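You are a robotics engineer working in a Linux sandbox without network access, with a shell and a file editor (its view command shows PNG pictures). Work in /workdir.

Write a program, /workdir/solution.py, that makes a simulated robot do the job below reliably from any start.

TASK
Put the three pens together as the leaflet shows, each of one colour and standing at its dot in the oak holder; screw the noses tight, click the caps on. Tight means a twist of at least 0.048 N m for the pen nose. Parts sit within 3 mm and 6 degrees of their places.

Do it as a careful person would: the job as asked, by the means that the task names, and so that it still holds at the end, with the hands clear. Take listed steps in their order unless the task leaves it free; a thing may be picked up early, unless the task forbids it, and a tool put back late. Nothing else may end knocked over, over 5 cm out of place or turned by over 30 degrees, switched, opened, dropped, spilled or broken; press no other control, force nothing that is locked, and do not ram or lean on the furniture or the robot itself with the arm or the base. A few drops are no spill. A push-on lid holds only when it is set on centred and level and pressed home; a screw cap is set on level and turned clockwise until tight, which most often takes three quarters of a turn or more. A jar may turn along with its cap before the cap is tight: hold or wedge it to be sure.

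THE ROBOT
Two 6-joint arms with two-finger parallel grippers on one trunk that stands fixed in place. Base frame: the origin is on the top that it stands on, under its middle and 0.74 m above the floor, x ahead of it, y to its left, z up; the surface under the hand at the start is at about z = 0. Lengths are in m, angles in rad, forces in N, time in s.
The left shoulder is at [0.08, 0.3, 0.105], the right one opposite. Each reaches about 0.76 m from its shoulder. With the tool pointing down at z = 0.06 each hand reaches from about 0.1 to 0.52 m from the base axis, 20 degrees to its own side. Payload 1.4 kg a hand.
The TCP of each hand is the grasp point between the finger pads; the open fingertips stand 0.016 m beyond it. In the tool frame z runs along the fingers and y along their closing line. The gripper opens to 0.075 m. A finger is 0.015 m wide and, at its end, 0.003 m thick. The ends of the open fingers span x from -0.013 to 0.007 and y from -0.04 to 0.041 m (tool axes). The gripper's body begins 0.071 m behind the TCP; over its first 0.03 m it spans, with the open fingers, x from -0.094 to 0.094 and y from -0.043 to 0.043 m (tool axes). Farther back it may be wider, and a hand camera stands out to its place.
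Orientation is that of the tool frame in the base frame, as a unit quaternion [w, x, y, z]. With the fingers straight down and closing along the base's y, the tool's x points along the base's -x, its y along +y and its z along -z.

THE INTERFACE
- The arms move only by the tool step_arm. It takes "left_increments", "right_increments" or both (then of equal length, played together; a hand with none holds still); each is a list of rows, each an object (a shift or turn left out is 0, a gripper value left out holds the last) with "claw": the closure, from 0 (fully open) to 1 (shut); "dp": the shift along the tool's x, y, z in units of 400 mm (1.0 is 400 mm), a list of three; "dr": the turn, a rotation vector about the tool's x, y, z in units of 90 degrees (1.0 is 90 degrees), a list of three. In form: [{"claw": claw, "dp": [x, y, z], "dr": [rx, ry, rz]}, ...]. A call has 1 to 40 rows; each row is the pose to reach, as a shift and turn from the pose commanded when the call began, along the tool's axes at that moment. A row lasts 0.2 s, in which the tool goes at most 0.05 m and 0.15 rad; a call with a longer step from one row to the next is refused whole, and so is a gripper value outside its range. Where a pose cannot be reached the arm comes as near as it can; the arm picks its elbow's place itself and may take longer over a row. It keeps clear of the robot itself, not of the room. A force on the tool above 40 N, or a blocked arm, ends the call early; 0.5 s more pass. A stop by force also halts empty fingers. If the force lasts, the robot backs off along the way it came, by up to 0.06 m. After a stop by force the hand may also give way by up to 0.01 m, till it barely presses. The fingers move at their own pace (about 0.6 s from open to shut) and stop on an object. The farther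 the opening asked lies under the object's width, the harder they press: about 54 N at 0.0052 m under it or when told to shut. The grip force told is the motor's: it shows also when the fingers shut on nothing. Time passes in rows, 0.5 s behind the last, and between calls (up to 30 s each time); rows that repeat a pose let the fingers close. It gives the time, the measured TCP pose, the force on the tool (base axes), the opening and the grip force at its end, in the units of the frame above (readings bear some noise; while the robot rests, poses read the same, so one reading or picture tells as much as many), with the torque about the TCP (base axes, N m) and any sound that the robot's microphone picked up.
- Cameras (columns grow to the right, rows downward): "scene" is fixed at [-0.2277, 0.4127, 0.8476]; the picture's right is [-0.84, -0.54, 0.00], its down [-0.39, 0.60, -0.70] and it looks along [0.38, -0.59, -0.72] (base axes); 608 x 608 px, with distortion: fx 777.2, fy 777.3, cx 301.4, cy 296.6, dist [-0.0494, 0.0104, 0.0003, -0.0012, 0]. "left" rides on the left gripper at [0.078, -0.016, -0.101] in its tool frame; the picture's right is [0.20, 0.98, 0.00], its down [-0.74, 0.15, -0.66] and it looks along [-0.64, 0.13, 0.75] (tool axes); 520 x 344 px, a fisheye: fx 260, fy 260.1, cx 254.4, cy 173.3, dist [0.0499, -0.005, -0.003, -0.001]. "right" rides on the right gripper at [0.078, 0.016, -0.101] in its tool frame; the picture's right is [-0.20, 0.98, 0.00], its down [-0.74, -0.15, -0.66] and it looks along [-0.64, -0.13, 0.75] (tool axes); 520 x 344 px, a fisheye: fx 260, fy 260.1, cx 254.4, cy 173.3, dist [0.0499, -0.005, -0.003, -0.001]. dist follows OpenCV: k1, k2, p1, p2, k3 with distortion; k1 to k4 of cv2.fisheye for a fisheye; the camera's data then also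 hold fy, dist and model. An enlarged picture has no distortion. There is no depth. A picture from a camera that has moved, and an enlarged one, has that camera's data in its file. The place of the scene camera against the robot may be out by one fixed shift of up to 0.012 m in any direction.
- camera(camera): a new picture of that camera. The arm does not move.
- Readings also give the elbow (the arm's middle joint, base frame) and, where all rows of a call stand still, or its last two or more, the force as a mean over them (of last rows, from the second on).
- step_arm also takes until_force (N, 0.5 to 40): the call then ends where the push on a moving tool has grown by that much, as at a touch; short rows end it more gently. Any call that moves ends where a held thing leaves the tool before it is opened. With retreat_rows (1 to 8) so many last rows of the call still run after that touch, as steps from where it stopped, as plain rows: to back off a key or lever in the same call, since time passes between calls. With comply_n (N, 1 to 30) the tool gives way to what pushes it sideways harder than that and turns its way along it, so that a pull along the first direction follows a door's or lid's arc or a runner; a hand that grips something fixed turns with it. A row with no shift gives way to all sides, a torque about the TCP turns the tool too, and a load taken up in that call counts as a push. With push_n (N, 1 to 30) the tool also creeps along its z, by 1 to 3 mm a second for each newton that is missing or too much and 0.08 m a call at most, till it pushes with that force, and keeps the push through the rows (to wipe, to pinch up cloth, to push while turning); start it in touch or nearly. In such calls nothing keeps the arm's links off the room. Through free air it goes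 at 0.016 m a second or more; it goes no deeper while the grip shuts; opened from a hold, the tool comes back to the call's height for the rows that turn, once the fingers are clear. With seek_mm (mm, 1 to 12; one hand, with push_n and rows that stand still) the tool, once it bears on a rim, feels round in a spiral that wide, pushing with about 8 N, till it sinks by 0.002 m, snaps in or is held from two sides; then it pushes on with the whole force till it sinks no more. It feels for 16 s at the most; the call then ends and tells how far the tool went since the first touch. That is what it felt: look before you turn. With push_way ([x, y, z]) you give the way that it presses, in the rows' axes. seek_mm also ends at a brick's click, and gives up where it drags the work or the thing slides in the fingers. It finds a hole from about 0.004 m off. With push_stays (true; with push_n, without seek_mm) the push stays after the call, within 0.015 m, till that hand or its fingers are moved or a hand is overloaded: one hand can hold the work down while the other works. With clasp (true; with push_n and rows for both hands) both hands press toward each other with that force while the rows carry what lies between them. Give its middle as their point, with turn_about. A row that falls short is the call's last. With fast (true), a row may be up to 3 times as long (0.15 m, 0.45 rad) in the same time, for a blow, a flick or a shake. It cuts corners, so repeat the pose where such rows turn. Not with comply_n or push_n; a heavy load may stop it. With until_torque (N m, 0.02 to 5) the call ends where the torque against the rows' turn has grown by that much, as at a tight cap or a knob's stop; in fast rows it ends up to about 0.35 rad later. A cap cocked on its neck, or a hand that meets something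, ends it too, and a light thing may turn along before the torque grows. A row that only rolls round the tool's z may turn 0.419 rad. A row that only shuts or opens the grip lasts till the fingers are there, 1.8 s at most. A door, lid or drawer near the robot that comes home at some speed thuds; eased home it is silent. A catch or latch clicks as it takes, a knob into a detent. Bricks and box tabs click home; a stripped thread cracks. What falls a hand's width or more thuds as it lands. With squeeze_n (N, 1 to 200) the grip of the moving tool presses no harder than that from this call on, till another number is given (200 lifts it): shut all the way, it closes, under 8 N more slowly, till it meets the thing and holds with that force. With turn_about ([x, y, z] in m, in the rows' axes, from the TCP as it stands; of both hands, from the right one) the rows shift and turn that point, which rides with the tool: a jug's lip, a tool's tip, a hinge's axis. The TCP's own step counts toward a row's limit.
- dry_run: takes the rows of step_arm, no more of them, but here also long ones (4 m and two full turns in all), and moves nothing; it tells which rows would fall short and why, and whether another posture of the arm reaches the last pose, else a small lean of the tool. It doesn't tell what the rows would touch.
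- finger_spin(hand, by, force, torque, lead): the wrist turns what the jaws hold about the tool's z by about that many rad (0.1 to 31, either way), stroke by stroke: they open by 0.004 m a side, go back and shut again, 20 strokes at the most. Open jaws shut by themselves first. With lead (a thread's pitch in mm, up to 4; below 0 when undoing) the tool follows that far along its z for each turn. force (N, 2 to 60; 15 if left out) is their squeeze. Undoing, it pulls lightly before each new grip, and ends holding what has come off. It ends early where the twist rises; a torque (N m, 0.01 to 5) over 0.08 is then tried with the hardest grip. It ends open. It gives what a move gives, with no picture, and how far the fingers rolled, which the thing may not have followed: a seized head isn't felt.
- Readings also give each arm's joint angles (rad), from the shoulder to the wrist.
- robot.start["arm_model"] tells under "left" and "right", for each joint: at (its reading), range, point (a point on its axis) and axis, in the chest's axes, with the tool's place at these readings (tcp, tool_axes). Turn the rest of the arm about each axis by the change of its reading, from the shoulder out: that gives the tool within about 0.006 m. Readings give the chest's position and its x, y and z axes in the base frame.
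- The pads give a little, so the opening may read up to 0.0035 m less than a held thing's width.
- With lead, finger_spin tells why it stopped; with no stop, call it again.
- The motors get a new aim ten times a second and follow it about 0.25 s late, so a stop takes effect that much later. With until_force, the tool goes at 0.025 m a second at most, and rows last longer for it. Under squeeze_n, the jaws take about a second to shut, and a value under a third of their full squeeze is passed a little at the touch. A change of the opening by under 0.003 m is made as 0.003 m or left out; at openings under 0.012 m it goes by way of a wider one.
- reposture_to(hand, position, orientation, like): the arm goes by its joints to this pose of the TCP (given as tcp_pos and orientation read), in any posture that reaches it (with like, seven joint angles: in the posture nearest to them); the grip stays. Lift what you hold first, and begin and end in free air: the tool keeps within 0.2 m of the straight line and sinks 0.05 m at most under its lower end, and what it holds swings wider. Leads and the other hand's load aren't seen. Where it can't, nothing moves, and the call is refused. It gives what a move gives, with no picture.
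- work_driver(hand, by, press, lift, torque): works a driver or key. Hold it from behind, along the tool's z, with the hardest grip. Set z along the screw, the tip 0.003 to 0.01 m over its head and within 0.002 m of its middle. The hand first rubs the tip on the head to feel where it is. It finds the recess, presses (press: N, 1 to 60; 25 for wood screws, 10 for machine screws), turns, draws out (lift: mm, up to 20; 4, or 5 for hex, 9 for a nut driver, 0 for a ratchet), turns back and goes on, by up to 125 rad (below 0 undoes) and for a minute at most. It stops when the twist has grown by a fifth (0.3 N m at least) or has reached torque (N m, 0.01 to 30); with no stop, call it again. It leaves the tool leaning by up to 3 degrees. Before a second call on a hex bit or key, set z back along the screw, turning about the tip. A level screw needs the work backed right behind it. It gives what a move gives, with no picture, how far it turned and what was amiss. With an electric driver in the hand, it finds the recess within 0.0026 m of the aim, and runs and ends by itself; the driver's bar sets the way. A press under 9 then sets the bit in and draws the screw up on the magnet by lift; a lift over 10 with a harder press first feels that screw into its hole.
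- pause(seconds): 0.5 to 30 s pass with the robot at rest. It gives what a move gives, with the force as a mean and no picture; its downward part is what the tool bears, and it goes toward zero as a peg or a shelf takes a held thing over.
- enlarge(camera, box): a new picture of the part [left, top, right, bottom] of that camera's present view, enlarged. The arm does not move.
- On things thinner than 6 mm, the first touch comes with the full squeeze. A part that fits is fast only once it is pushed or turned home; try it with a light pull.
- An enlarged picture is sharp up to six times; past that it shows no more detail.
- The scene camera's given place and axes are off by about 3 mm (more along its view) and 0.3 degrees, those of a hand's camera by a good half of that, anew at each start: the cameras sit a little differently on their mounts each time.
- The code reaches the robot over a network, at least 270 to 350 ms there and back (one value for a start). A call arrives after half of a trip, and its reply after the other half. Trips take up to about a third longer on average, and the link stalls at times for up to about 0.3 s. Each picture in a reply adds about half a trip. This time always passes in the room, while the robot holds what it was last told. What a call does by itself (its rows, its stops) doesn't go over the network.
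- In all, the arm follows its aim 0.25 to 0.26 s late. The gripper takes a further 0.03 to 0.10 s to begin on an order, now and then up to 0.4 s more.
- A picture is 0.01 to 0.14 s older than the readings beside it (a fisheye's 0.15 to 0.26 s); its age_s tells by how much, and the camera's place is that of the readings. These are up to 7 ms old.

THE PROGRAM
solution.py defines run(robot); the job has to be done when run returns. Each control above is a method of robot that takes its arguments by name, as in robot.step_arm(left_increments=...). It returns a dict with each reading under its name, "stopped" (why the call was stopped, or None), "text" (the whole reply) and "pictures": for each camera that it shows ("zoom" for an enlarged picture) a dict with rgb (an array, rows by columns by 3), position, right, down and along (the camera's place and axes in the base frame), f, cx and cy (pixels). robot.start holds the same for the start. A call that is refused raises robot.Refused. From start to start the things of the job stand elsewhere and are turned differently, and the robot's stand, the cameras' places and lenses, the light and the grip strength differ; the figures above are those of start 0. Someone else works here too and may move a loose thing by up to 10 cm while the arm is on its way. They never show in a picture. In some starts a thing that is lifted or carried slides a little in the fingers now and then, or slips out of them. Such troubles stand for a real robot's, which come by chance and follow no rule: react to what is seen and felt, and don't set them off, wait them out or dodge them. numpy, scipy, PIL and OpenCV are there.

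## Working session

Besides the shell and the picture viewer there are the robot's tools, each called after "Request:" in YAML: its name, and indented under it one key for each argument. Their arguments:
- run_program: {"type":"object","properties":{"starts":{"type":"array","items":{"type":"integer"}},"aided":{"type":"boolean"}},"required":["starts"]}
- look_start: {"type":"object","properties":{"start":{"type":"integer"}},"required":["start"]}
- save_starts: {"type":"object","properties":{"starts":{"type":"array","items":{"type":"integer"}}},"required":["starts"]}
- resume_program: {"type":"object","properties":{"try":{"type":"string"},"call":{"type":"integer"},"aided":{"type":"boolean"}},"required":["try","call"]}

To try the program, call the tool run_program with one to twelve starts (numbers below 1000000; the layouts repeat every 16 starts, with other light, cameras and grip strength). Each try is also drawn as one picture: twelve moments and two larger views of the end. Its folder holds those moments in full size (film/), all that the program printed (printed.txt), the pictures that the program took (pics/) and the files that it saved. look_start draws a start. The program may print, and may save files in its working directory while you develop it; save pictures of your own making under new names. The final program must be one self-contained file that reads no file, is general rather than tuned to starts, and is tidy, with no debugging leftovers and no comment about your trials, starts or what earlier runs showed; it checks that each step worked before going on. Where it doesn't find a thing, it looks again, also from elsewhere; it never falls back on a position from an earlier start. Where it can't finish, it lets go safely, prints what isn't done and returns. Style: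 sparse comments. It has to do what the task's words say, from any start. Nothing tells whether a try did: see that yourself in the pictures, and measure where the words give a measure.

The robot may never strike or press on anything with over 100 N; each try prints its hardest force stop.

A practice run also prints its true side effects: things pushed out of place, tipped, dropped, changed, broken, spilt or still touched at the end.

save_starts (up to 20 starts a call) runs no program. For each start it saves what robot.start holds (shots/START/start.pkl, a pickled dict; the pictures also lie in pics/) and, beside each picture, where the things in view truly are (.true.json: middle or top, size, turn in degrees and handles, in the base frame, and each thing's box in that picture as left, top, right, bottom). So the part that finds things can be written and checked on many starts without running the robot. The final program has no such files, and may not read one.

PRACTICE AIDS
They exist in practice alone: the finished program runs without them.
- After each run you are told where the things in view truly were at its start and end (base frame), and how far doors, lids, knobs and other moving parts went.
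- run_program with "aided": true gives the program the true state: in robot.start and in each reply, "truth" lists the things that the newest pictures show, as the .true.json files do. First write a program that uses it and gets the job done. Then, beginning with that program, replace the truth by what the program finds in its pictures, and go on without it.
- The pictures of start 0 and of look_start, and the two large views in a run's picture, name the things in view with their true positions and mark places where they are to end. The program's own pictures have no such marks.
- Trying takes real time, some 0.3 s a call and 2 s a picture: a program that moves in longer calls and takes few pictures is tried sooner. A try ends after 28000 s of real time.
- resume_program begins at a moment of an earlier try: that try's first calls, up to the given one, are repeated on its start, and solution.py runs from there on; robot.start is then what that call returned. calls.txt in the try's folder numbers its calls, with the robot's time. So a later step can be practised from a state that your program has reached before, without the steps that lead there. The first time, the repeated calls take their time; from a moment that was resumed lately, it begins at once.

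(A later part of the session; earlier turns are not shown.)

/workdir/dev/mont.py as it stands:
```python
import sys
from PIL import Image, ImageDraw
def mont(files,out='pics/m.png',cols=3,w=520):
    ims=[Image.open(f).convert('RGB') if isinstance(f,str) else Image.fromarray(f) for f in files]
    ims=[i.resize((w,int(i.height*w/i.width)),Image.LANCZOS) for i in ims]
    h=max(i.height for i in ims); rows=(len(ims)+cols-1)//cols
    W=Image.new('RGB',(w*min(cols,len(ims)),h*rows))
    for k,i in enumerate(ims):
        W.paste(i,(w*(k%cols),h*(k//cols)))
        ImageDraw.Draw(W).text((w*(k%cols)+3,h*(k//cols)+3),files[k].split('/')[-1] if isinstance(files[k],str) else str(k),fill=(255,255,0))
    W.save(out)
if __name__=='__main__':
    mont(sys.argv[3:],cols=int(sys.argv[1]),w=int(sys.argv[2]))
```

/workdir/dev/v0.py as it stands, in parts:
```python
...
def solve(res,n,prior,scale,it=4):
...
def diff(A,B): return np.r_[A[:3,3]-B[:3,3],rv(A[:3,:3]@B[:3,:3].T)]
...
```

View /workdir/pics/m.png

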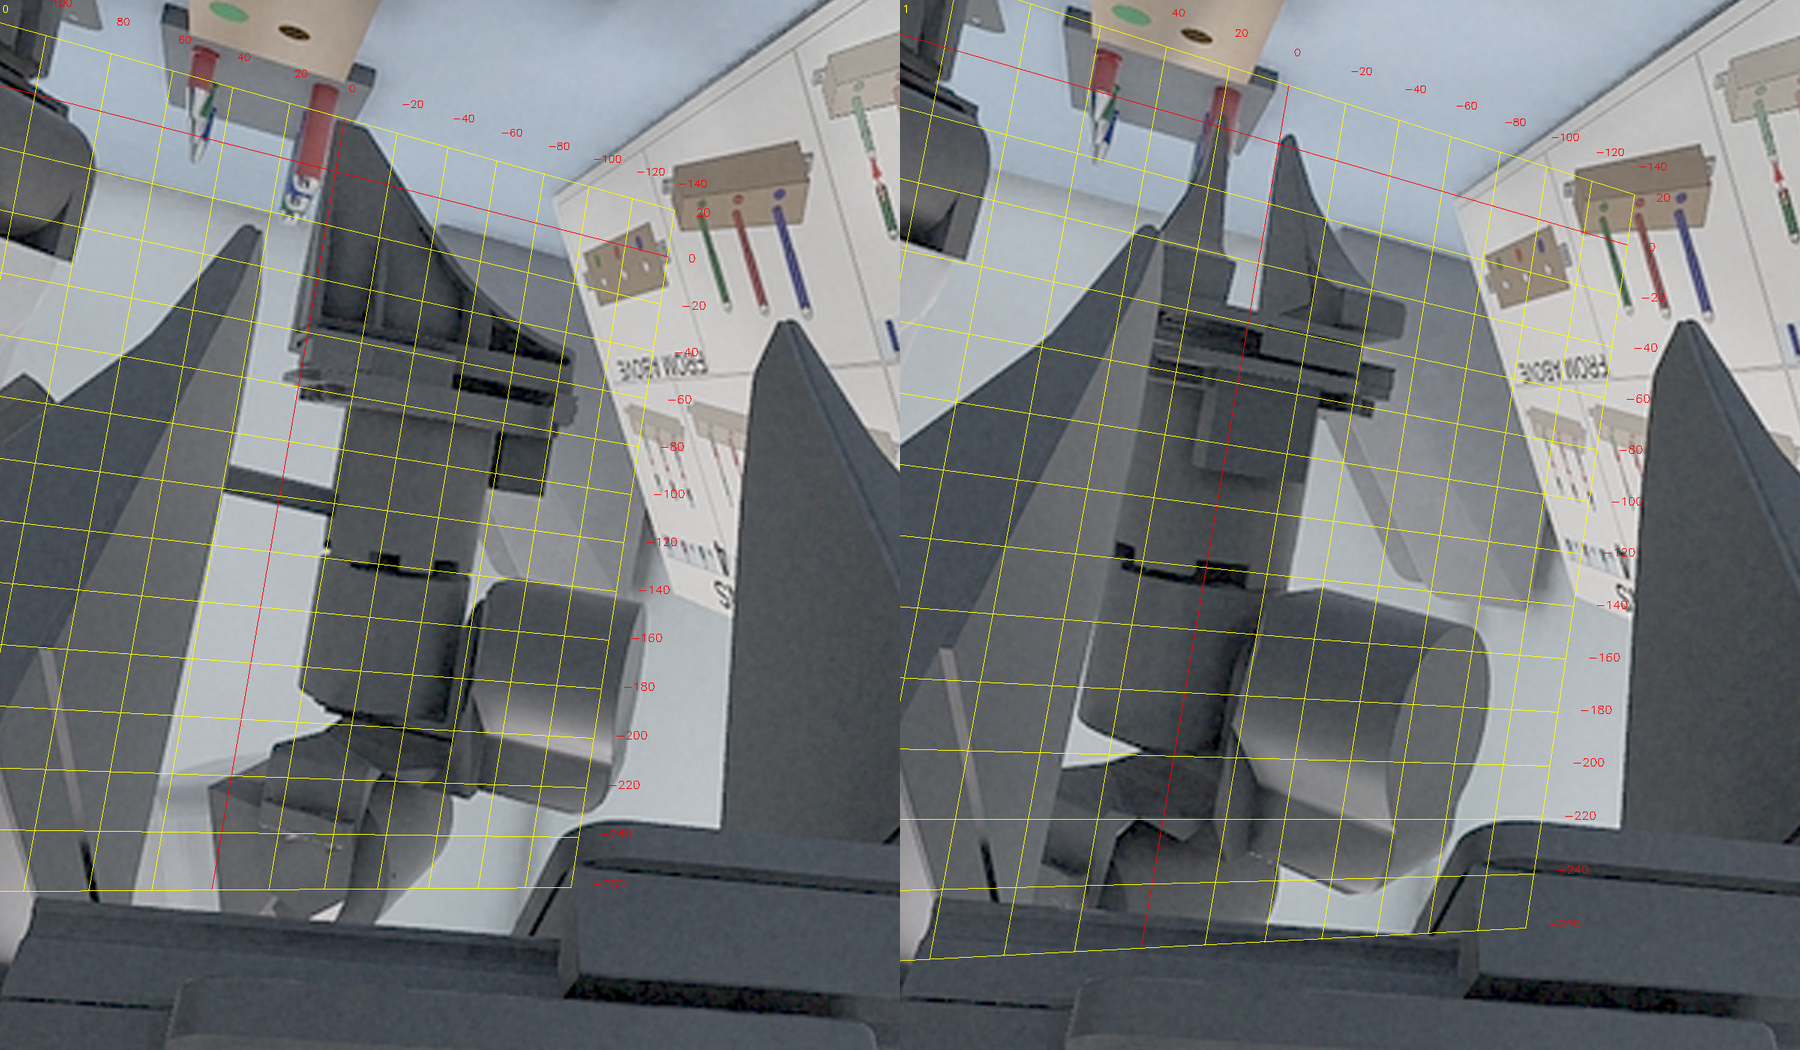

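```bash
mkdir -p /workdir/src && cd /workdir && cat > src/a_math.py <<'EOF'
"""Assemble three ballpoint pens in the oak holder: barrels, refills, noses, caps.

The joint readings are too rough for these fits, so the hand camera's true pose
is found by fitting the outlines of the holder, the racks and the parts.
"""
import itertools

import cv2
import numpy as np
from scipy.spatial.transform import Rotation

rad = np.radians
UP = np.array([0.0, 0.0, 1.0])


def rot(vector):
    return Rotation.from_rotvec(vector).as_matrix()


def rotvec(matrix):
    return Rotation.from_matrix(matrix).as_rotvec()


def pose(R=np.eye(3), p=(0, 0, 0)):
    T = np.eye(4)
    T[:3, :3], T[:3, 3] = R, p
    return T


def shift(p):
    return pose(p=p)


def inv(T):
    return pose(T[:3, :3].T, -T[:3, :3].T @ T[:3, 3])


def apply(T, X):
    return np.asarray(X) @ T[:3, :3].T + T[:3, 3]


def unit(v):
    return v / (np.linalg.norm(v, axis=-1, keepdims=True) + 1e-12)


def nudge(x):
    return pose(rot(x[3:6]), x[:3])


def difference(A, B):
    return np.r_[A[:3, 3] - B[:3, 3], rotvec(A[:3, :3] @ B[:3, :3].T)]


def nearest_rotation(columns):
    U, _, V = np.linalg.svd(np.array(columns, float).T)
    return U @ V


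def swing(a, b):
    """The shortest rotation that takes the unit vector a to b."""
    axis = np.cross(a, b)
    return rot(unit(axis) * np.arctan2(np.linalg.norm(axis), a @ b))


def tool(yaw, pitch, p=(0, 0, 0)):
    """Fingers down, camera facing along yaw, fingertips leaning ahead by pitch."""
    return pose(rot(UP * yaw) @ rot([0, -pitch, 0]) @ np.diag([-1.0, 1, -1]), p)


def heading(v):
    return np.arctan2(v[1], v[0])


def wrap(angle):
    return (angle + np.pi) % (2 * np.pi) - np.pi


class Trouble(Exception):
    pass


class Kinematics:
    def __init__(self, start, side):
        model = start["arm_model"][side]
        used = [i for i, a in enumerate(model["axis"]) if np.linalg.norm(a) > 0.5]
        chest = pose(np.array(start["chest axes"]).T, start["chest position"])
        self.rest = np.array(model["at"])[used]
        self.limits = np.array(model["range"])[used]
        self.points = apply(chest, np.array(model["point"])[used])
        self.axes = unit(np.array(model["axis"])[used] @ chest[:3, :3].T)
        self.tcp = chest @ pose(nearest_rotation(model["tool_axes"]), model["tcp"])
        self.base = self.points[0] * [1, 1, 0]

    def chain(self, q):
        R, p, axes, points = np.eye(3), np.zeros(3), [], []
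        for axis, point, turn in zip(self.axes, self.points, rot(self.axes * (q - self.rest)[:, None])):
            axes.append(R @ axis)
            points.append(R @ point + p)
            p = p + R @ (point - turn @ point)
            R = R @ turn
        return pose(R, p) @ self.tcp, np.array(axes), np.array(points)

    def forward(self, q):
        return self.chain(q)[0]

    def inverse(self, T, q=None):
        """Joint angles for T and their least margin to a limit (negative if out of reach)."""
        if q is None:
            q = np.array([heading(T[:3, 3] - self.base) * self.axes[0, 2], 0.1, 1.8, 1.1, 1.57, 0.0])
        for _ in range(30):
            now, axes, points = self.chain(q)
            error = difference(T, now)
            if np.abs(error).max() < 1e-6:
                return q, min((q - self.limits[:, 0]).min(), (self.limits[:, 1] - q).min())
            J = np.vstack([np.cross(axes, now[:3, 3] - points).T, axes.T])
            step = np.linalg.solve(J.T @ J + 1e-7 * np.eye(6), J.T @ error)
            q = q + step * min(1, 0.5 / np.abs(step).max())
        return q, -1.0


EOF
cat > src/b_vision.py <<'EOF'
class View:
    """A picture and its lens; T is the camera's pose as the robot reads it."""

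    def __init__(self, picture):
        self.rgb = picture["rgb"].astype(np.float32)
        self.f = np.array([picture["f"], picture.get("fy", picture["f"])])
        self.c = np.array([picture["cx"], picture["cy"]])
        self.model, self.dist = picture.get("model"), picture.get("dist")
        self.T = pose(nearest_rotation([picture[k] for k in ("right", "down", "along")]), picture["position"])

    def pixels(self, X):
        r = np.hypot(X[..., 0], X[..., 1]) + 1e-12
        if self.model == "fisheye":
            angle = np.arctan2(r, X[..., 2])
            scale = angle * np.polyval([*self.dist[::-1], 1], angle ** 2) / r
        else:
            scale = 1 / np.maximum(X[..., 2], 1e-3)
            if self.model:
                scale = scale * np.polyval([self.dist[1], self.dist[0], 1], (r * scale) ** 2)
        return X[..., :2] * scale[..., None] * self.f + self.c

    def rays(self, uv):
        xy = (np.asarray(uv, float) - self.c) / self.f
        want = np.linalg.norm(xy, axis=-1, keepdims=True)
        r = want
        if self.model == "fisheye":
            for _ in range(6):
                r = want / np.polyval([*self.dist[::-1], 1], r ** 2)
            return np.concatenate([unit(xy) * np.sin(r), np.cos(r)], -1)
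        for _ in range(6 if self.model else 0):
            r = want / np.polyval([self.dist[1], self.dist[0], 1], r ** 2)
        return unit(np.concatenate([unit(xy) * r, np.ones_like(r)], -1))

    def shows(self, uv, border=4):
        return ((uv >= border) & (uv < np.array(self.rgb.shape[1::-1]) - 1 - border)).all(-1)

    def colours(self, uv):
        uv = uv.astype(np.float32)
        return cv2.remap(self.rgb, uv[..., 0], uv[..., 1], cv2.INTER_LINEAR, borderMode=cv2.BORDER_REPLICATE)


def tint(rgb, kind):
    """How much each colour is of that kind."""
    r, g, b = np.moveaxis(rgb, -1, 0)
    total = r + g + b + 25
    if kind == "red":
        return (r - np.maximum(g, b)) / total
    if kind == "green":
        return 1.6 * (g - np.maximum(r, b)) / total
    if kind == "blue":
        return 1.15 * (b - np.maximum(r, g)) / total
    if kind == "oak":
        return (r - b) / 250
    return -0.4 * np.log(total)


class Outline:
    """Points on visible edges, each with its tangent, outward way and the look of its inner side."""

    def __init__(self):
        self.X, self.along, self.out = (np.zeros((0, 3)) for _ in range(3))
        self.kind = np.zeros(0, "U5")

    def add(self, X, along, out, kind):
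        self.X = np.vstack([self.X, X])
        self.along = np.vstack([self.along, np.broadcast_to(along, X.shape)])
        self.out = np.vstack([self.out, np.broadcast_to(out, X.shape)])
        self.kind = np.r_[self.kind, np.broadcast_to(kind, len(X))]

    def line(self, P, Q, out, kind, count):
        P, Q = np.asarray(P, float), np.asarray(Q, float)
        self.add(P + (Q - P) * (np.arange(count)[:, None] + 0.5) / count, unit(Q - P), out, kind)

    def arc(self, centre, radius, middle, half, sign, kind, count):
        a = middle + half * (2 * (np.arange(count) + 0.5) / count - 1)
        e = np.c_[np.cos(a), np.sin(a), 0 * a]
        self.add(np.asarray(centre) + radius * e, np.cross(UP, e), sign * e, kind)

    def join(self, other, T=np.eye(4), keep=slice(None)):
        R = T[:3, :3].T
        self.add(apply(T, other.X[keep]), other.along[keep] @ R, other.out[keep] @ R, other.kind[keep])
        return self


def find_edges(view, T, outline, reach):
    """Search across the outline, placed at T in the camera's frame, for its edges.

    Gives the points found, their pixels and normals, and how many were in view.
    """
    X = apply(T, outline.X)
    uv = view.pixels(X)
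    seen = view.shows(uv) & (X[:, 2] > 0.02)
    if not seen.any():
        return np.zeros((0, 3)), np.zeros((0, 2)), np.zeros((0, 2)), 0
    X, uv, kinds = outline.X[seen], uv[seen], outline.kind[seen]
    along = unit(view.pixels(apply(T, X + 1e-4 * outline.along[seen])) - uv)
    normal = along[:, ::-1] * [1, -1]
    normal *= np.sign(((view.pixels(apply(T, X + 1e-4 * outline.out[seen])) - uv) * normal).sum(1))[:, None]
    s = np.arange(-reach - 3, reach + 3.01, 0.5)
    line = uv[:, None] + normal[:, None] * s[:, None]
    profile = sum(view.colours(line + along[:, None] * k) for k in (-1, 0, 1)) / 3
    like = np.zeros(profile.shape[:2])
    for kind in set(kinds):
        like[kinds == kind] = tint(profile[kinds == kind], kind)
    drop = (like[:, 2:-10] + like[:, 4:-8] - like[:, 8:-4] - like[:, 10:-2]) / 2
    best = np.argmax(drop * (1 - 0.3 * (s[6:-6] / reach) ** 2), 1)
    rows = np.arange(len(X))
    window = profile[rows[:, None], best[:, None] + np.arange(13)]
    outer = window[:, -3:].mean(1)
    step = window[:, :3].mean(1) - outer
    mix = ((window[:, 2:-2] - outer[:, None]) * step[:, None]).sum(2) / ((step ** 2).sum(1)[:, None] + 1e-6)
    offset = s[best + 6] + (np.clip(mix, -0.3, 1.3).sum(1) - 4.5) / 2
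    good = (drop[rows, best] > 0.06) & (np.linalg.norm(step, axis=1) > 12)
    return X[good], (uv + normal * offset[:, None])[good], normal[good], len(X)


def fit(views, T, outline_for, prior, reaches, zoom_gain=2):
    """Fit an object's pose T in the camera's frame to its edges.

    Gives the pose, the share of the outline in view that matches, and the number of matches.
    """
    for reach in reaches:
        outline = outline_for(T)
        wide = [reach * (zoom_gain if reach > 2 and not v.model else 1) for v in views]
        found = [find_edges(v, T, outline, w) for v, w in zip(views, wide)]
        scale = np.concatenate([np.full(len(f[0]), max(0.5, w / 3)) for f, w in zip(found, wide)])

        def errors(U):
            misses = [((v.pixels(apply(U, X)) - uv) * n).sum(1) for v, (X, uv, n, _) in zip(views, found)]
            return np.r_[np.concatenate(misses) / scale, prior(U)]

        for _ in range(3):
            r = errors(T)
            J = np.array([errors(T @ nudge(d)) - r for d in 1e-6 * np.eye(6)]).T / 1e-6
            weight = np.ones(len(r))
            weight[:len(scale)] = (1 + r[:len(scale)] ** 2) ** -1.5
            T = T @ nudge(-np.linalg.solve(J.T @ (J * weight[:, None]), J.T @ (weight * r)))
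    matches = int((np.abs(errors(T)[:len(scale)] * scale) < 1.2).sum())
    return T, matches / max(1, sum(f[3] for f in found)), matches


def best_turn(view, marks, span, roll=0.0):
    """The camera turn, within span, that puts the coloured marks (camera frame) on their colours."""
    maps = {}
    for kind in {kind for _, kind in marks}:
        mask = cv2.dilate(np.clip((tint(view.rgb, kind) - 0.15) * 8, 0, 1), np.ones((3, 3)))
        maps[kind] = cv2.GaussianBlur(mask, (0, 0), 2.5)
    steps = np.arange(-span, span + 1e-6, rad(0.6))
    grid = np.array(np.meshgrid(steps, steps, np.linspace(-roll, roll, 5 if roll else 1))).reshape(3, -1).T
    turns = rot(grid)
    score = -20 * (grid ** 2).sum(1)
    for X, kind in marks:
        uv = np.round(view.pixels(turns @ X)).astype(int)
        seen = view.shows(uv, 0)
        score[seen] += maps[kind][uv[seen, 1], uv[seen, 0]]
    return pose(turns[np.argmax(score)])


EOF
cat > src/c_things.py <<'EOF'
COLOURS = ("red", "green", "blue")

# Per kind: radius, length, the coloured band, and the height of the grip, all from its lower end.
SHAPES = {
    "barrel": dict(radius=0.0060, length=0.076, band=(0.0, 0.066), grip=0.056),
    "refill": dict(radius=0.00275, length=0.104, band=(0.050, 0.079), grip=0.070),
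    "nose": dict(radius=0.0059, length=0.036, band=(0.0, 0.022), grip=0.021),
    "cap": dict(radius=0.00725, length=0.059, band=(0.0, 0.052), grip=0.040),
}
FLANGE_RADIUS = 0.0066
HOLE_RADIUS = 0.00666
DOT_RADIUS = 0.008

# Per fixture: half its depth and length, its height, the spacing along its rows,
# and for each row its offset and the height on which it stands.
FIXTURES = {
    "holder": dict(half=(0.035, 0.105), top=0.0345, pitch=0.065,
                   rows={"hole": (0.008, 0.0345), "dot": (-0.019, 0.0345)}),
    "barrel rack": dict(half=(0.055, 0.070), top=0.028, pitch=0.050,
                        rows={"barrel": (0.032, 0.005), "refill": (-0.032, 0.005)}),
    "cap rack": dict(half=(0.0548, 0.0697), top=0.012, pitch=0.050,
                     rows={"cap": (0.032, 0.012), "nose": (-0.032, 0.012)}),
}


class Fixture:
    def __init__(self, name, T):
        self.name, self.T = name, T
        self.half, self.top = FIXTURES[name]["half"], FIXTURES[name]["top"]
        self.dots = []

    def place(self, row, index):
        x, z = FIXTURES[self.name]["rows"][row]
        return np.array([x, (index - 1) * FIXTURES[self.name]["pitch"], z])

    def outline(self, eye):
        outline = Outline()
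        corners = np.array([[-1, -1, 0], [1, -1, 0], [1, 1, 0], [-1, 1, 0]]) * [*self.half, 0] + UP * self.top
        for P, Q in zip(corners, np.roll(corners, -1, 0)):
            along = unit(Q - P)
            out = np.cross(along, UP)
            if self.name == "holder" or (eye - P) @ out < 0:
                kind = "oak" if self.name == "holder" else "dark"
                outline.line(P + 0.004 * along, Q - 0.004 * along, out, kind, int(np.linalg.norm(Q - P) / 0.004))
        for index, colour in enumerate(self.dots):
            outline.arc(self.place("dot", index), DOT_RADIUS, 0, np.pi, 1, colour, 20)
            outline.arc(self.place("hole", index), HOLE_RADIUS, 0, np.pi, 1, "dark", 20)
        return outline

    def marks(self):
        return [(apply(self.T, self.place("dot", i)), c) for i, c in enumerate(self.dots)] * 3

    def surface(self):
        x, y = np.meshgrid(np.linspace(-1, 1, 9) * self.half[0], np.linspace(-1, 1, 15) * self.half[1])
        return apply(self.T, np.c_[x.ravel(), y.ravel(), np.full(x.size, self.top)])


class Part:
    """T is the pose of its lower end, with z up its axis; shown is the stretch of it that is bare."""

    def __init__(self, kind, colour, T, fixture):
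        self.kind, self.colour, self.T, self.fixture = kind, colour, T, fixture
        self.radius, self.length, self.band, self.grip = SHAPES[kind].values()
        self.shown = [max(0.0, fixture.top - T[2, 3]), self.length]

    def __str__(self):
        return f"{self.colour} {self.kind}"

    def outline(self, eye):
        outline = Outline()
        toward = heading(eye)
        edge = np.arccos(min(1, self.radius / np.hypot(*eye[:2])))
        low, high = max(self.band[0], self.shown[0]), min(self.band[1], self.shown[1])
        first = low + (0.004 if self.kind == "nose" else 0.002)
        for angle in (toward - edge, toward + edge):
            e = np.array([np.cos(angle), np.sin(angle), 0])
            if high - first > 0.004:
                outline.line(self.radius * e + UP * first, self.radius * e + UP * (high - 0.001), e,
                             self.colour, int((high - first) / 0.0015))
        if self.shown[0] <= self.band[0] + 0.001 < self.shown[1]:
            radius = FLANGE_RADIUS if self.kind == "nose" else self.radius
            outline.arc(UP * self.band[0], radius, toward, 1.3, 1, self.colour, 8 if self.kind == "refill" else 20)
        if self.kind in ("nose", "cap") and self.shown[1] > self.band[1]:
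            outline.arc(UP * self.band[1], self.radius, toward, 1.1, -1, self.colour, 8)
        return outline

    def marks(self):
        low, high = max(self.band[0], self.shown[0]), min(self.band[1], self.shown[1])
        heights = np.linspace(low, high, 5)[1:-1] if high > low else []
        return [(apply(self.T, UP * z), self.colour) for z in heights]

    def spine(self):
        return apply(self.T, np.linspace(0, self.length, 14)[:, None] * UP)

    def hides(self, eye, X):
        """Whether the part stands between the eye and each of the points."""
        eye, X = apply(inv(self.T), eye), apply(inv(self.T), X)
        way = X - eye
        t = np.clip(-(way[:, :2] @ eye[:2]) / ((way[:, :2] ** 2).sum(1) + 1e-12), 0, 1)
        ends = np.sort((np.array([self.shown[0], self.length]) - eye[2]) / (way[:, 2:] + 1e-12), 1)
        t = np.clip(t, ends[:, 0], ends[:, 1])
        off = np.linalg.norm(eye[:2] + t[:, None] * way[:, :2], axis=1)
        return (off < self.radius + 0.001) & (t > 0) & (t < 1 - 1e-3)


def gripper_distance(P, gap):
    """About how far points (tool frame) lie from the fingers, their carriage and the wrist."""
    x, y, z = P[..., 0], np.abs(P[..., 1]), P[..., 2]
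    back = np.interp(z, [-0.05, -0.04, -0.02, 0, 0.016], [-0.1, -0.066, -0.041, -0.023, -0.009])
    thick = np.interp(z, [-0.05, -0.01, 0.016], [0.034, 0.009, 0.003])
    finger = np.maximum.reduce([0.75 * (back - x), x - 0.006, gap / 2 - y, y - gap / 2 - thick, z - 0.016, -0.06 - z])
    body = np.maximum.reduce([-0.1 - x, x - 0.01, y - max(0.045, gap / 2 + 0.034), z + 0.055, -0.1 - z])
    wrist = np.maximum.reduce([np.hypot(x + 0.044, y) - 0.032, z + 0.075, -0.24 - z])
    return np.minimum.reduce([finger, body, wrist])


EOF
cat > src/d_arm.py <<'EOF'
class Arm:
    """One arm and its camera. Poses are true ones unless they are called read or commanded."""

    def __init__(self, robot, side):
        self.robot, self.side = robot, side
        self.kin = Kinematics(robot.start, side)
        self.q = self.kin.rest
        self.note(robot.start)
        self.command = self.read
        self.aim = self.q
        self.lens = View(robot.start["pictures"][side])
        self.mount = inv(self.read) @ self.lens.T
        self.bias = np.zeros(6)
        # How far each joint stops short of its aim after moving down or up.
        self.lag = np.array([[-0.01, -0.01, -0.02, -0.015, -0.012, -0.013], [0.008, 0.01, 0.02, 0.015, 0.012, 0.013]])

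    def note(self, reply):
        w, x, y, z = reply[self.side + "_orientation"]
        self.read = pose(Rotation.from_quat([x, y, z, w]).as_matrix(), reply[self.side + "_tcp_pos"])
        self.q = self.kin.inverse(self.read, self.q)[0]
        self.gap = reply[self.side + "_finger_gap"]
        self.force = np.array(reply[self.side + "_wrist_force"])
        return reply

    @property
    def T(self):
        return self.kin.forward(self.q + self.bias)

    def seen_at(self, T):
        self.bias = self.kin.inverse(T, self.q + self.bias)[0] - self.q

    def joints(self, T, near=None):
        """The joint readings at the true pose T, and their margin to the limits."""
        q, margin = self.kin.inverse(T, None if near is None else near + self.bias)
        q = q - self.bias
        if margin > -1:
            margin = min((q - self.kin.limits[:, 0]).min(), (self.kin.limits[:, 1] - q).min())
        return q, margin

    def rows(self, aims, gap=None):
        rows = []
        for q in aims:
            step = inv(self.command) @ self.kin.forward(q)
            rows.append({"dp": (step[:3, 3] / 0.4).tolist(), "dr": (rotvec(step[:3, :3]) / (np.pi / 2)).tolist()})
            if gap is not None:
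                rows[-1]["claw"] = float(np.clip(1 - gap / 0.075, 0, 1))
        return rows

    def play(self, aims, gap=None, **options):
        aims = np.clip(aims, self.kin.limits[:, 0] + 0.003, self.kin.limits[:, 1] - 0.003)
        for first in range(0, len(aims), 40):
            some = aims[first:first + 40]
            reply = self.note(self.robot.step_arm(**{self.side + "_increments": self.rows(some, gap)}, **options))
            self.aim = some[-1]
            self.command = self.kin.forward(self.aim)
            if reply["stopped"] or "out of reach" in reply["text"]:
                self.aim, self.command = self.q, self.read
                break
        return reply

    def line(self, q, T, step):
        """Joint readings along the straight way from q to the true pose T."""
        start = self.kin.forward(q + self.bias)
        d = difference(T, start)
        count = int(max(1, np.ceil(np.linalg.norm(d[:3]) / step), np.ceil(np.linalg.norm(d[3:]) / 0.1)))
        way = []
        for t in np.arange(1, count + 1) / count:
            q = self.joints(pose(rot(t * d[3:]) @ start[:3, :3], start[:3, 3] + t * d[:3]), q)[0]
            way.append(q)
        return way

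    def follow(self, way, gap=None, learn=True, **options):
        """Go through these joint readings, leading each joint by its friction."""
        way = np.array(way)
        before = np.vstack([self.q, way[:-1]])
        left = way[-1] - self.q
        share = np.clip((way - before) / 0.003 + left / 0.006 * (np.abs(way - before) < 0.003), -1, 1)
        aims = way + self.lag.mean(0) + share * np.diff(self.lag, axis=0) / 2
        start = self.q
        reply = self.play([*aims, aims[-1], aims[-1]], gap, **options)
        if learn and not reply["stopped"]:
            for j in np.flatnonzero((np.abs(share[-1]) > 0.99) & ((self.q - start) * share[-1] > 0.004)):
                lag = self.lag[int(share[-1, j] > 0)]
                lag[j] += 0.5 * np.clip(self.aim[j] - self.q[j] - lag[j], -0.008, 0.008)
        return reply

    def go(self, *poses, step=0.02, **options):
        way = [self.q]
        for T in poses:
            way += self.line(way[-1], T, step)
        return self.follow(way[1:], **options)

    def jaws(self, gap, **options):
        return self.play([self.aim] * 3, gap, **options)

    def picture(self, around=None, size=0):
        """The whole view, or an enlarged one about a point in the camera's frame."""
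        if around is None:
            return View(self.robot.camera(camera=self.side)["pictures"][self.side])
        limit = np.array(self.lens.rgb.shape[1::-1])
        corner = np.clip(self.lens.pixels(around) - size / 2, 0, limit - size)
        box = [int(v) for v in (*corner, *(corner + size))]
        return View(self.robot.enlarge(camera=self.side, box=box)["pictures"]["zoom"])


EOF
cat > dev/harness.py <<'EOF'


# ---------------- development harness ----------------
import pickle as _pk, time as _time, os as _os, sys as _sys
np.set_printoptions(precision=4, suppress=True, linewidth=200)
_LOG=[];_S={'n':0,'clock':0,'pic':0}
class _Rob:
    def __init__(s,r): s._r=r; s.start=r.start; s.Refused=r.Refused
    def __getattr__(s,name):
        f=getattr(s._r,name)
        def g(**k):
            _S['n']+=1
            r=f(**k)
            _S['clock']=r.get('clock',_S['clock'])
            _LOG.append((_S['n'],name,k,r))
            if name not in('camera','enlarge','dry_run'):
                ex=[l for l in r['text'].split('\n') if l.split(':')[0].split('_')[0] not in('left','right','clock','chest position','chest axes','truth') and 'allow a turn' not in l]
                if ex or r['stopped']: dbg('  <%s>'%name,r['stopped'],ex)
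            return r
        return g
_F=None
def dbg(*a):
    global _F
    if _F is None:_F=open('dbg.txt','w')
    print('%d|%.0f|'%(_S['n'],_S['clock']),*[x.round(2) if isinstance(x,np.ndarray) else round(float(x),3) if isinstance(x,(float,np.floating)) else x for x in a],file=_F,flush=True)
def checkpoint(job,name,extra=None):
    import copy
    keep=[(o,o.robot) for o in [job]+[v for v in vars(job).values() if isinstance(v,Arm)]]
    for o,_ in keep:o.robot=None
    def plain(o):
        return o
    class P(_pk.Pickler):
        def persistent_id(s,o): return o.__name__ if isinstance(o,type) and o.__name__ in _CL and o is globals()[o.__name__] else None
        def reducer_override(s,o):
            if type(o).__name__ in _CL and not isinstance(o,type): return (object.__new__,(type(o),),vars(o))
            return NotImplemented
    with open('ck_%s.pkl'%name,'wb') as f:P(f).dump((job,_S['n'],extra))
    for o,r in keep:o.robot=r
    dbg('CHECKPOINT',name,'call',_S['n'])
_CL=('Job','Arm','Kinematics','View','Part','Fixture','Outline')
def restore(path,robot):
    class U(_pk.Unpickler):
        def persistent_load(s,n): return globals()[n]
    job,n,extra=U(open(path,'rb')).load()
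    _S['n']=n
    for o in [job]+[v for v in vars(job).values() if isinstance(v,Arm)]:o.robot=robot
    return job
def overlay(view,T,outline,name=None,k=None):
    k=k or (2 if view.model else 1.5)
    im=cv2.resize(np.clip(255*(view.rgb/255)**0.75,0,255).astype(np.uint8),None,fx=k,fy=k,interpolation=cv2.INTER_CUBIC)
    X,uv,n,_=find_edges(view,T,outline,2)
    P=lambda a:tuple(np.round(((a+.5)*k-.5)*16).astype(int).tolist())
    for a in view.pixels(apply(T,outline.X)):
        if abs(a).max()<2000: cv2.circle(im,P(a),14,(255,0,255),-1,cv2.LINE_AA,4)
    for a,m,nn in zip(view.pixels(apply(T,X)),uv,n):
        cv2.circle(im,P(a),16,(0,255,0) if abs((a-m)@nn)<1.2 else (255,255,0),-1,cv2.LINE_AA,4)
    if name: cv2.imwrite('ov_%04d_%s.jpg'%(_S['n'],name),im[...,::-1])
    return im
def run(robot):
    rob=_Rob(robot)
    try: devrun(rob)
    finally:
        if SAVELOG: _pk.dump((robot.start,_LOG),open('log.pkl','wb'))
SAVELOG=True
EOF
cat > dev/x1.py <<'EOF'
class Job:
    def __init__(self,robot):
        self.robot=robot; self.arm=Arm(robot,'right'); self.left=Arm(robot,'left')
        self.fixtures={n:Fixture(n,shift([0.185,y,0])) for n,y in(('holder',-0.16),('barrel rack',0.075),('cap rack',-0.395))}
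        self.holder=self.fixtures['holder'];self.holder.dots=['green','red','blue']
        self.parts=[];self.held=None
        for n,kind,cs in(('barrel rack','barrel','red blue green'),('barrel rack','refill','blue red green'),('cap rack','cap','green blue red'),('cap rack','nose','blue green red')):
            f=self.fixtures[n]
            for i,c in enumerate(cs.split()): self.parts.append(Part(kind,c,f.T@shift(f.place(kind,i)),f))
    def part(self,kind,colour): return next(p for p in self.parts if p.kind==kind and p.colour==colour)
    def visible(self,thing,cam,arm):
        eye=cam[:3,3]
        o=Outline().join(thing.outline(apply(inv(thing.T),eye)),thing.T)
        hid=np.zeros(len(o.X),bool)
        for p in self.parts:
            if p is not thing: hid|=p.hides(eye,o.X)
        d=np.linalg.norm(o.X-eye,axis=1);r=np.arange(0.06,0.17,0.002)
        P=apply(arm.mount@inv(cam),eye+unit(o.X-eye)[:,None]*r[:,None])
        hid|=((gripper_distance(P,arm.gap)<0.0015)&(r<d[:,None])).any(1)
        return Outline().join(o,keep=~hid)
    def scene(self,fixture,cam,arm,skip=None):
        o=Outline()
        for t in [fixture]+[p for p in self.parts if p.fixture is fixture and p is not self.held and p is not skip]: o.join(self.visible(t,cam,arm))
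        return o
    def look(self,fixture,zooms=(),skip=None,arm=None,rough=False,tag=None):
        arm=arm or self.arm
        cam=arm.T@arm.mount;cam0=cam
        if self.held and arm is self.arm:self.held.T=arm.T@self.hold
        views=[arm.picture()]+[arm.picture(apply(inv(cam),X),s) for X,s in zooms]
        prior=lambda U:difference(inv(U),cam0)/([0.01]*3+[0.05]*3)
        ol=lambda U:self.scene(fixture,inv(U),arm,skip)
        T=inv(cam)
        if rough:
            marks=sum([t.marks() for t in list(self.fixtures.values())+[p for p in self.parts if p is not self.held]],[])
            T=best_turn(views[0],[(apply(T,X),c) for X,c in marks],rad(8),rad(4))@T
        T,sh,n=fit(views[:1],T,ol,prior,(9,6,4,2) if rough else (6,3,2))
        if zooms: T,sh,n=fit(views,T,ol,prior,(3,2,2))
        dbg('look',fixture.name,sh,n,difference(inv(T),cam0)*([1e3]*3+[57.3]*3))
        if tag:
            for i,v in enumerate(views):overlay(v,T,ol(T),tag+str(i))
        arm.seen_at(inv(T)@inv(arm.mount))
        if self.held and arm is self.arm:self.held.T=arm.T@self.hold
        return views
    def fit_part(self,part,views,sig,arm=None,tag=None,reaches=(12,6,3,2)):
        arm=arm or self.arm
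        cam=arm.T@arm.mount;T0=inv(cam)@part.T
        def ol(U):
            part.T=cam@U
            return Outline().join(self.visible(part,cam,arm),inv(part.T))
        T,sh,n=fit(views,T0,ol,lambda U:difference(inv(T0)@U,np.eye(4))/sig,reaches)
        o=ol(T)
        dbg('part',str(part),sh,n,difference(cam@T,cam@T0)*([1e3]*3+[57.3]*3),'at',part.T[:3,3]*1e3,'tilt',part.T[:2,2]*57.3)
        if tag:
            for i,v in enumerate(views):overlay(v,T,o,tag+str(i))
        if part is self.held:self.hold=inv(arm.T)@part.T
        return sh
    def settle(self,T,tol=0.0007,tries=4,point=np.zeros(3)):
        a=self.arm
        for i in range(tries):
            d=apply(a.T,point)-apply(T,point)
            if np.linalg.norm(d)<tol and np.linalg.norm(difference(a.T,T)[3:])<0.01:break
            a.go(T,step=0.004)
        dbg('settle',i,difference(a.T,T)*([1e3]*3+[57.3]*3),(apply(a.T,point)-apply(T,point))*1e3)
    def st(self,tag):
        a=self.arm;dbg(tag,'tcp',a.T[:3,3]*1e3,'cmd-read',(a.command[:3,3]-a.read[:3,3])*1e3,'F',a.force,'gap',a.gap*1e3)
def barrel(job,c,yp,ypl):
    a=job.arm;p=job.part('barrel',c);rack=p.fixture
    G=tool(rad(yp),rad(20),apply(p.T,UP*p.grip))
    a.go(shift(UP*0.075)@G,gap=0.035);job.look(rack,rough=True)
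    a.go(shift(UP*0.045)@G);job.look(rack)
    job.settle(shift(UP*0.045)@G)
    a.go(G,step=0.008);job.look(rack);job.settle(G);v=job.look(rack,[(apply(p.T,UP*0.035),110)],tag='pre');job.st('pre')
    a.jaws(0);job.st('shut')
    v=job.look(rack,[(apply(p.T,UP*0.035),110)],skip=p,tag='shut');job.fit_part(p,v[1:],[.002,.002,.0002,.05,.05,.001],tag='p')
    job.held=p;job.hold=inv(a.T)@p.T;dbg('hold',job.hold[:3,3]*1e3,job.hold[:3,2])
    a.go(shift(UP*0.03)@a.T,step=0.005);job.st('lift');a.go(shift(UP*0.06)@a.T);p.shown[0]=0;job.st('lift')
    H=apply(job.holder.T,job.holder.place('hole',job.holder.dots.index(c)))
    def want(h):
        R=tool(rad(ypl),rad(20))[:3,:3];R=swing(R@job.hold[:3,2],UP)@R
        return pose(R,H+UP*h-R@job.hold[:3,3])
    a.go(want(0.06));a.go(want(0.02));job.look(job.holder,rough=True)
    for k in range(3):
        a.go(want(0.004),step=0.005);job.settle(want(0.004),0.0005,point=job.hold[:3,3])
        v=job.look(job.holder,[(H+UP*0.015,110)],tag='h' if k==2 else None)
        job.fit_part(p,v[1:],[.003,.003,.003,.05,.05,.001],tag='hp' if k==2 else None)
        dbg('hold',job.hold[:3,3]*1e3,job.hold[:3,2],'off',(p.T[:3,3]-H)*1e3)
    for h in (-0.005,-0.015,-0.03,-0.04):
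        a.go(want(h),step=0.003,learn=False);job.st('in %g'%h)
        v=job.look(job.holder,[(H+UP*0.015,110)]);dbg('off',(p.T[:3,3]-H)*1e3)
        if p.T[2,3]-H[2]>h+0.0035:break
    return p,H
def devrun(robot):
    job=Job(robot);a=job.arm
    a.go(tool(rad(-30),rad(10),[0.2,-0.52,0.15]),tool(rad(10),rad(10),[0.25,-0.3,0.14]),tool(rad(50),rad(20),[0.22,-0.12,0.15]))
    job.look(job.holder,rough=True,tag='a')
    p,H=barrel(job,'green',85,60)
    checkpoint(job,'a')
EOF
cat > dev/build.sh <<'EOF'
#!/bin/bash
cd /workdir; cat src/[a-d]_*.py dev/harness.py "$@" > solution.py; python3 -m py_compile solution.py
EOF
chmod +x dev/build.sh; dev/build.sh dev/x1.py
```

```text
(no output)
```

Request:
run_program:
  starts: [9]

```text
start 9: the program ran to its end; ended at 71 s after 48 calls; force stops 0; side effects: pn barrel green is still touched; pn barrel green does not stay where it was left; picture: runs/008_start9/film.png
truly, at the start (base frame, m): pen barrel middle [0.217, 0.075, 0.043], turned -90.0 degrees; pen refill middle [0.153, 0.025, 0.057], turned -90.0 degrees; pen barrel middle [0.217, 0.025, 0.043], turned -90.0 degrees; pen refill middle [0.153, 0.075, 0.057], turned -90.0 degrees; pen barrel middle [0.217, 0.125, 0.043], turned -90.0 degrees; pen refill middle [0.153, 0.125, 0.057], turned -90.0 degrees; pen nose middle [0.153, -0.445, 0.03], turned -90.0 degrees; pen cap middle [0.218, -0.395, 0.042], turned -90.0 degrees; pen nose middle [0.153, -0.345, 0.03], turned -90.0 degrees; pen cap middle [0.218, -0.345, 0.042], turned -90.0 degrees; pen nose middle [0.153, -0.395, 0.03], turned -90.0 degrees; pen cap middle [0.218, -0.445, 0.042], turned -90.0 degrees; leaflet middle [0.475, -0.056, 0.133], turned -97.0 degrees; magazine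 file middle [0.475, -0.68, 0.155], turned -92.0 degrees
truly, at the end (base frame, m): pen barrel middle [0.217, 0.075, 0.043], turned -90.0 degrees; pen refill middle [0.153, 0.025, 0.057], turned -90.0 degrees; pen barrel middle [0.217, 0.025, 0.043], turned -90.0 degrees; pen refill middle [0.153, 0.075, 0.057], turned -90.0 degrees; pen barrel middle [0.191, -0.228, 0.072], turned -114.0 degrees; pen refill middle [0.153, 0.125, 0.057], turned -90.0 degrees; pen cap middle [0.218, -0.395, 0.042], turned -90.0 degrees; pen nose middle [0.153, -0.345, 0.03], turned -90.0 degrees; pen cap middle [0.218, -0.345, 0.042], turned -90.0 degrees; leaflet middle [0.475, -0.056, 0.133], turned -97.0 degrees
```

```bash
cd /workdir; d=$(ls -d runs/* | tail -1); cat $d/dbg.txt; ls $d; tail -3 $d/calls.txt
```

```text
2|7| look holder 1.0 74 [-3.71  3.6  -4.66  1.64 -0.62 -0.82]
4|11| look barrel rack 0.879 124 [ 2.58  0.18 -6.96 -0.03 -0.11 -0.2 ]
6|14| look barrel rack 0.861 173 [-0.33  1.68 -0.42 -0.5  -0.16  0.17]
10|21| settle 3 [ 0.27 -0.32 -7.04 -0.75  0.11 -0.09] [ 0.27 -0.32 -7.04]
12|23| look barrel rack 0.911 214 [-0.17  1.58  0.18 -0.32 -0.1   0.06]
16|30| settle 3 [-1.09 -0.75 -7.38 -0.98  0.25  0.02] [-1.09 -0.75 -7.38]
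18|30| look barrel rack 0.755 237 [ 0.55 -0.09  0.02 -0.04 -0.   -0.09]
18|30| pre tcp [216.62 124.07  53.58] cmd-read [ 0.51  2.78 10.17] F [ 1.8  3.4 -0.9] gap 34.9
19|33| shut tcp [217.82 124.69  54.  ] cmd-read [-0.69  2.18  9.77] F [1.7 3.  0. ] gap 11.8
21|33| look barrel rack 0.873 179 [ 0.41 -0.14  0.29 -0.14  0.08  0.06]
21|33| part green barrel 0.231 6 [-0.4   0.11 -0.   -0.01 -0.04 -0.  ] at [216.6  125.11   5.  ] tilt [-0.04  0.01]
21|33| hold [15.4   1.55 46.5 ] [-0.33 -0.   -0.95]
22|37| lift tcp [218.5  123.05  80.62] cmd-read [-0.19  1.74 12.57] F [-1.3 -2.5 -3. ] gap 11.8
23|39| lift tcp [218.73 122.3  143.16] cmd-read [ 0.02  1.06 -4.04] F [-3.5 -8.7 -5.6] gap 11.8
26|45| look holder 0.996 242 [-4.36 -0.35  2.36  1.12 -0.85 -0.13]
31|54| settle 3 [-0.03  0.22 -0.51 -0.06  0.31  0.2 ] [-0.3   0.16 -0.5 ]
33|54| look holder 0.964 268 [-0.64 -0.74 -1.24  0.23 -0.17 -0.08]
33|54| part green barrel 0.292 19 [ 1.21  1.29  0.03 -0.25 -0.68 -0.  ] at [ 193.73 -223.89   37.33] tilt [-0.53  0.08]
33|54| hold [13.77  1.15 47.04] [-0.32  0.01 -0.95] off [0.73 1.11 2.83]
37|61| settle 3 [-0.11  0.14 -0.09  0.12 -0.01  0.13] [-0.11  0.24 -0.08]
39|61| look holder 0.971 271 [ 0.65 -0.09  0.14 -0.06  0.06  0.16]
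39|61| part green barrel 0.353 24 [ 0.95  1.47 -1.93  0.71 -0.6  -0.  ] at [ 194.1  -223.32   36.45] tilt [-0.55 -0.76]
39|61| hold [12.75  1.03 49.43] [-0.31  0.01 -0.95] off [1.1  1.68 1.95]
40|64| settle 0 [0.28 0.07 0.25 0.02 0.23 0.32] [0.05 0.08 0.25]
42|64| look holder 0.968 268 [-0.2  -0.33 -0.2   0.1  -0.05 -0.1 ]
42|64| part green barrel 0.344 22 [ 0.38  0.46 -0.74 -0.02  0.06  0.  ] at [ 193.51 -224.68   38.02] tilt [ 0.24 -0.1 ]
42|64| hold [12.41  0.91 50.32] [-0.31  0.01 -0.95] off [0.51 0.32 3.52]
43|67| in -0.005 tcp [ 192.47 -229.2    82.36] cmd-read [ 0.14 -0.47 -3.69] F [2.7 0.2 2.7] gap 11.8
45|67| look holder 0.897 234 [-0.56 -0.12 -0.41  0.12 -0.22  0.03]
45|67| off [-0.1   0.24 -3.76]
46|70| in -0.015 tcp [ 192.27 -228.91   80.99] cmd-read [ -0.22  -1.25 -14.49] F [ 0.1 -2.3 15.4] gap 11.8
48|70| look holder 0.908 238 [-0.67 -0.09  1.18  0.05 -0.21 -0.1 ]
48|70| off [ 0.14  0.26 -3.66]
48|70| CHECKPOINT a call 48
calls.txt
ck_a.pkl
dbg.txt
film
film.png
log.pkl
ov_0002_a0.jpg
ov_0018_pre0.jpg
ov_0018_pre1.jpg
ov_0021_p0.jpg
ov_0021_shut0.jpg
ov_0021_shut1.jpg
ov_0042_h0.jpg
ov_0042_h1.jpg
ov_0042_hp0.jpg
pics
printed.txt
solution.py
46 70.0 s step_arm
47 70.4 s camera
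48 70.9 s enlarge
```

```bash
cd /workdir; d=$(ls -d runs/* | tail -1); python3 dev/mont.py 3 600 $d/ov_0018_pre1.jpg $d/ov_0021_p0.jpg $d/ov_0042_hp0.jpg $d/ov_0042_h0.jpg $(ls $d/pics/*zoom.png | tail -2)
```

```text
(no output)
```

View /workdir/pics/m.png

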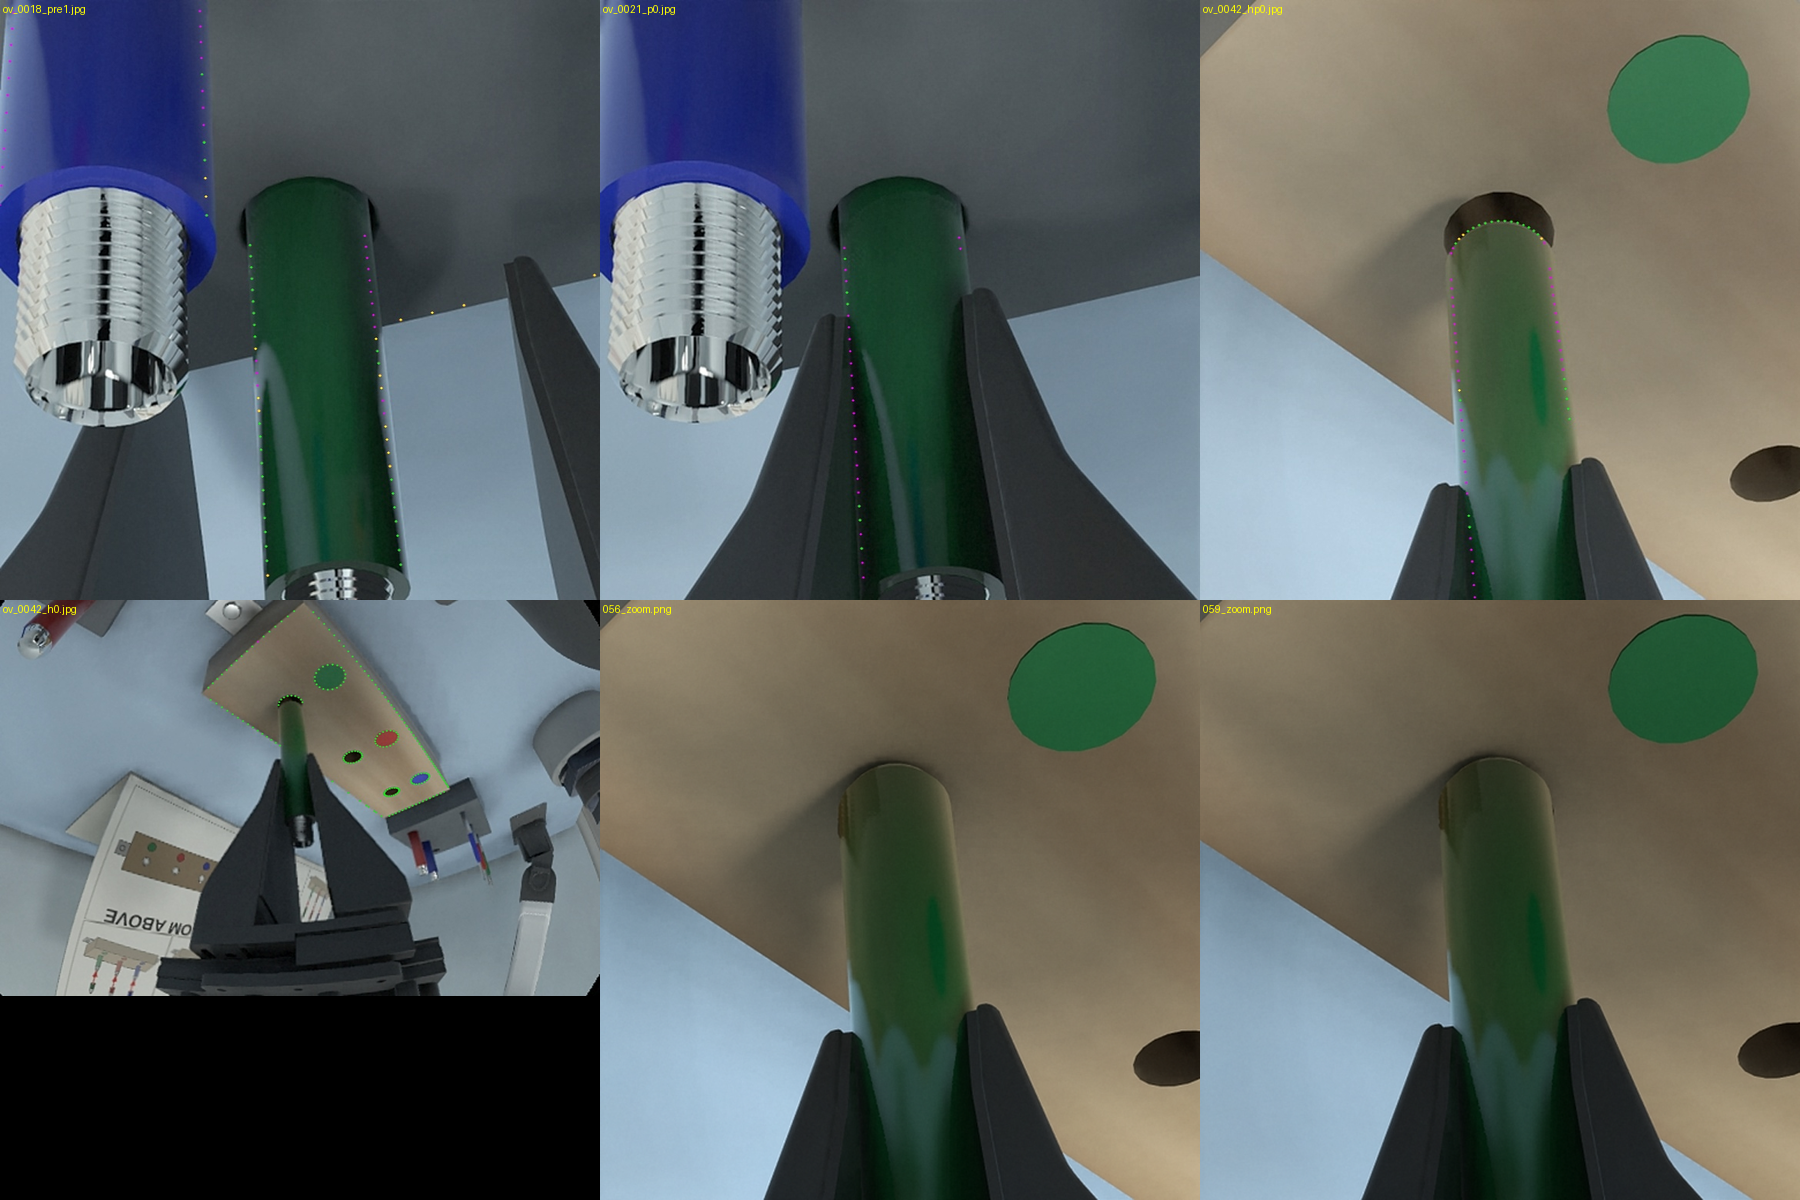

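```bash
cd /workdir; python3 - <<'EOF'
s=open('dev/x1.py').read()
open('dev/xlib.py','w').write(s[:s.index('def devrun')])
EOF
cat > dev/x2.py <<'EOF'
def push(job,n,rows=3,way=-UP,**k):
    a=job.arm
    w=(a.T[:3,:3].T@way).tolist()
    r=a.note(a.robot.step_arm(right_increments=[{'dp':[0,0,0]}]*rows,push_n=n,push_way=w,**k))
    a.aim,a.command=a.q,a.read
    return r
def devrun(robot):
    job=restore('/workdir/runs/008_start9/ck_a.pkl',robot);a=job.arm;p=job.held
    H=apply(job.holder.T,job.holder.place('hole',0))
    a.go(shift(UP*0.003+[0.001,0.0015,0])@a.T,step=0.002);job.st('up')
    job.look(job.holder,[(H+UP*0.015,110)])
    r=push(job,12,seek_mm=5);job.st('seek');print(r['text'])
    job.look(job.holder,[(H+UP*0.015,110)]);dbg('off',(p.T[:3,3]-H)*1e3)
    r=push(job,25,rows=10);job.st('push')
    job.look(job.holder,[(H+UP*0.015,110)]);dbg('off',(p.T[:3,3]-H)*1e3)
    a.jaws(None);job.st('hold');a.jaws(None);job.st('hold')
    a.jaws(0.03);job.st('open')
    job.look(job.holder,[(H+UP*0.015,110)])
    a.go(shift(UP*0.06)@a.T);job.st('up')
    job.look(job.holder,[(H+UP*0.015,110)])
EOF
dev/build.sh dev/xlib.py dev/x2.py
```

```text
(no output)
```

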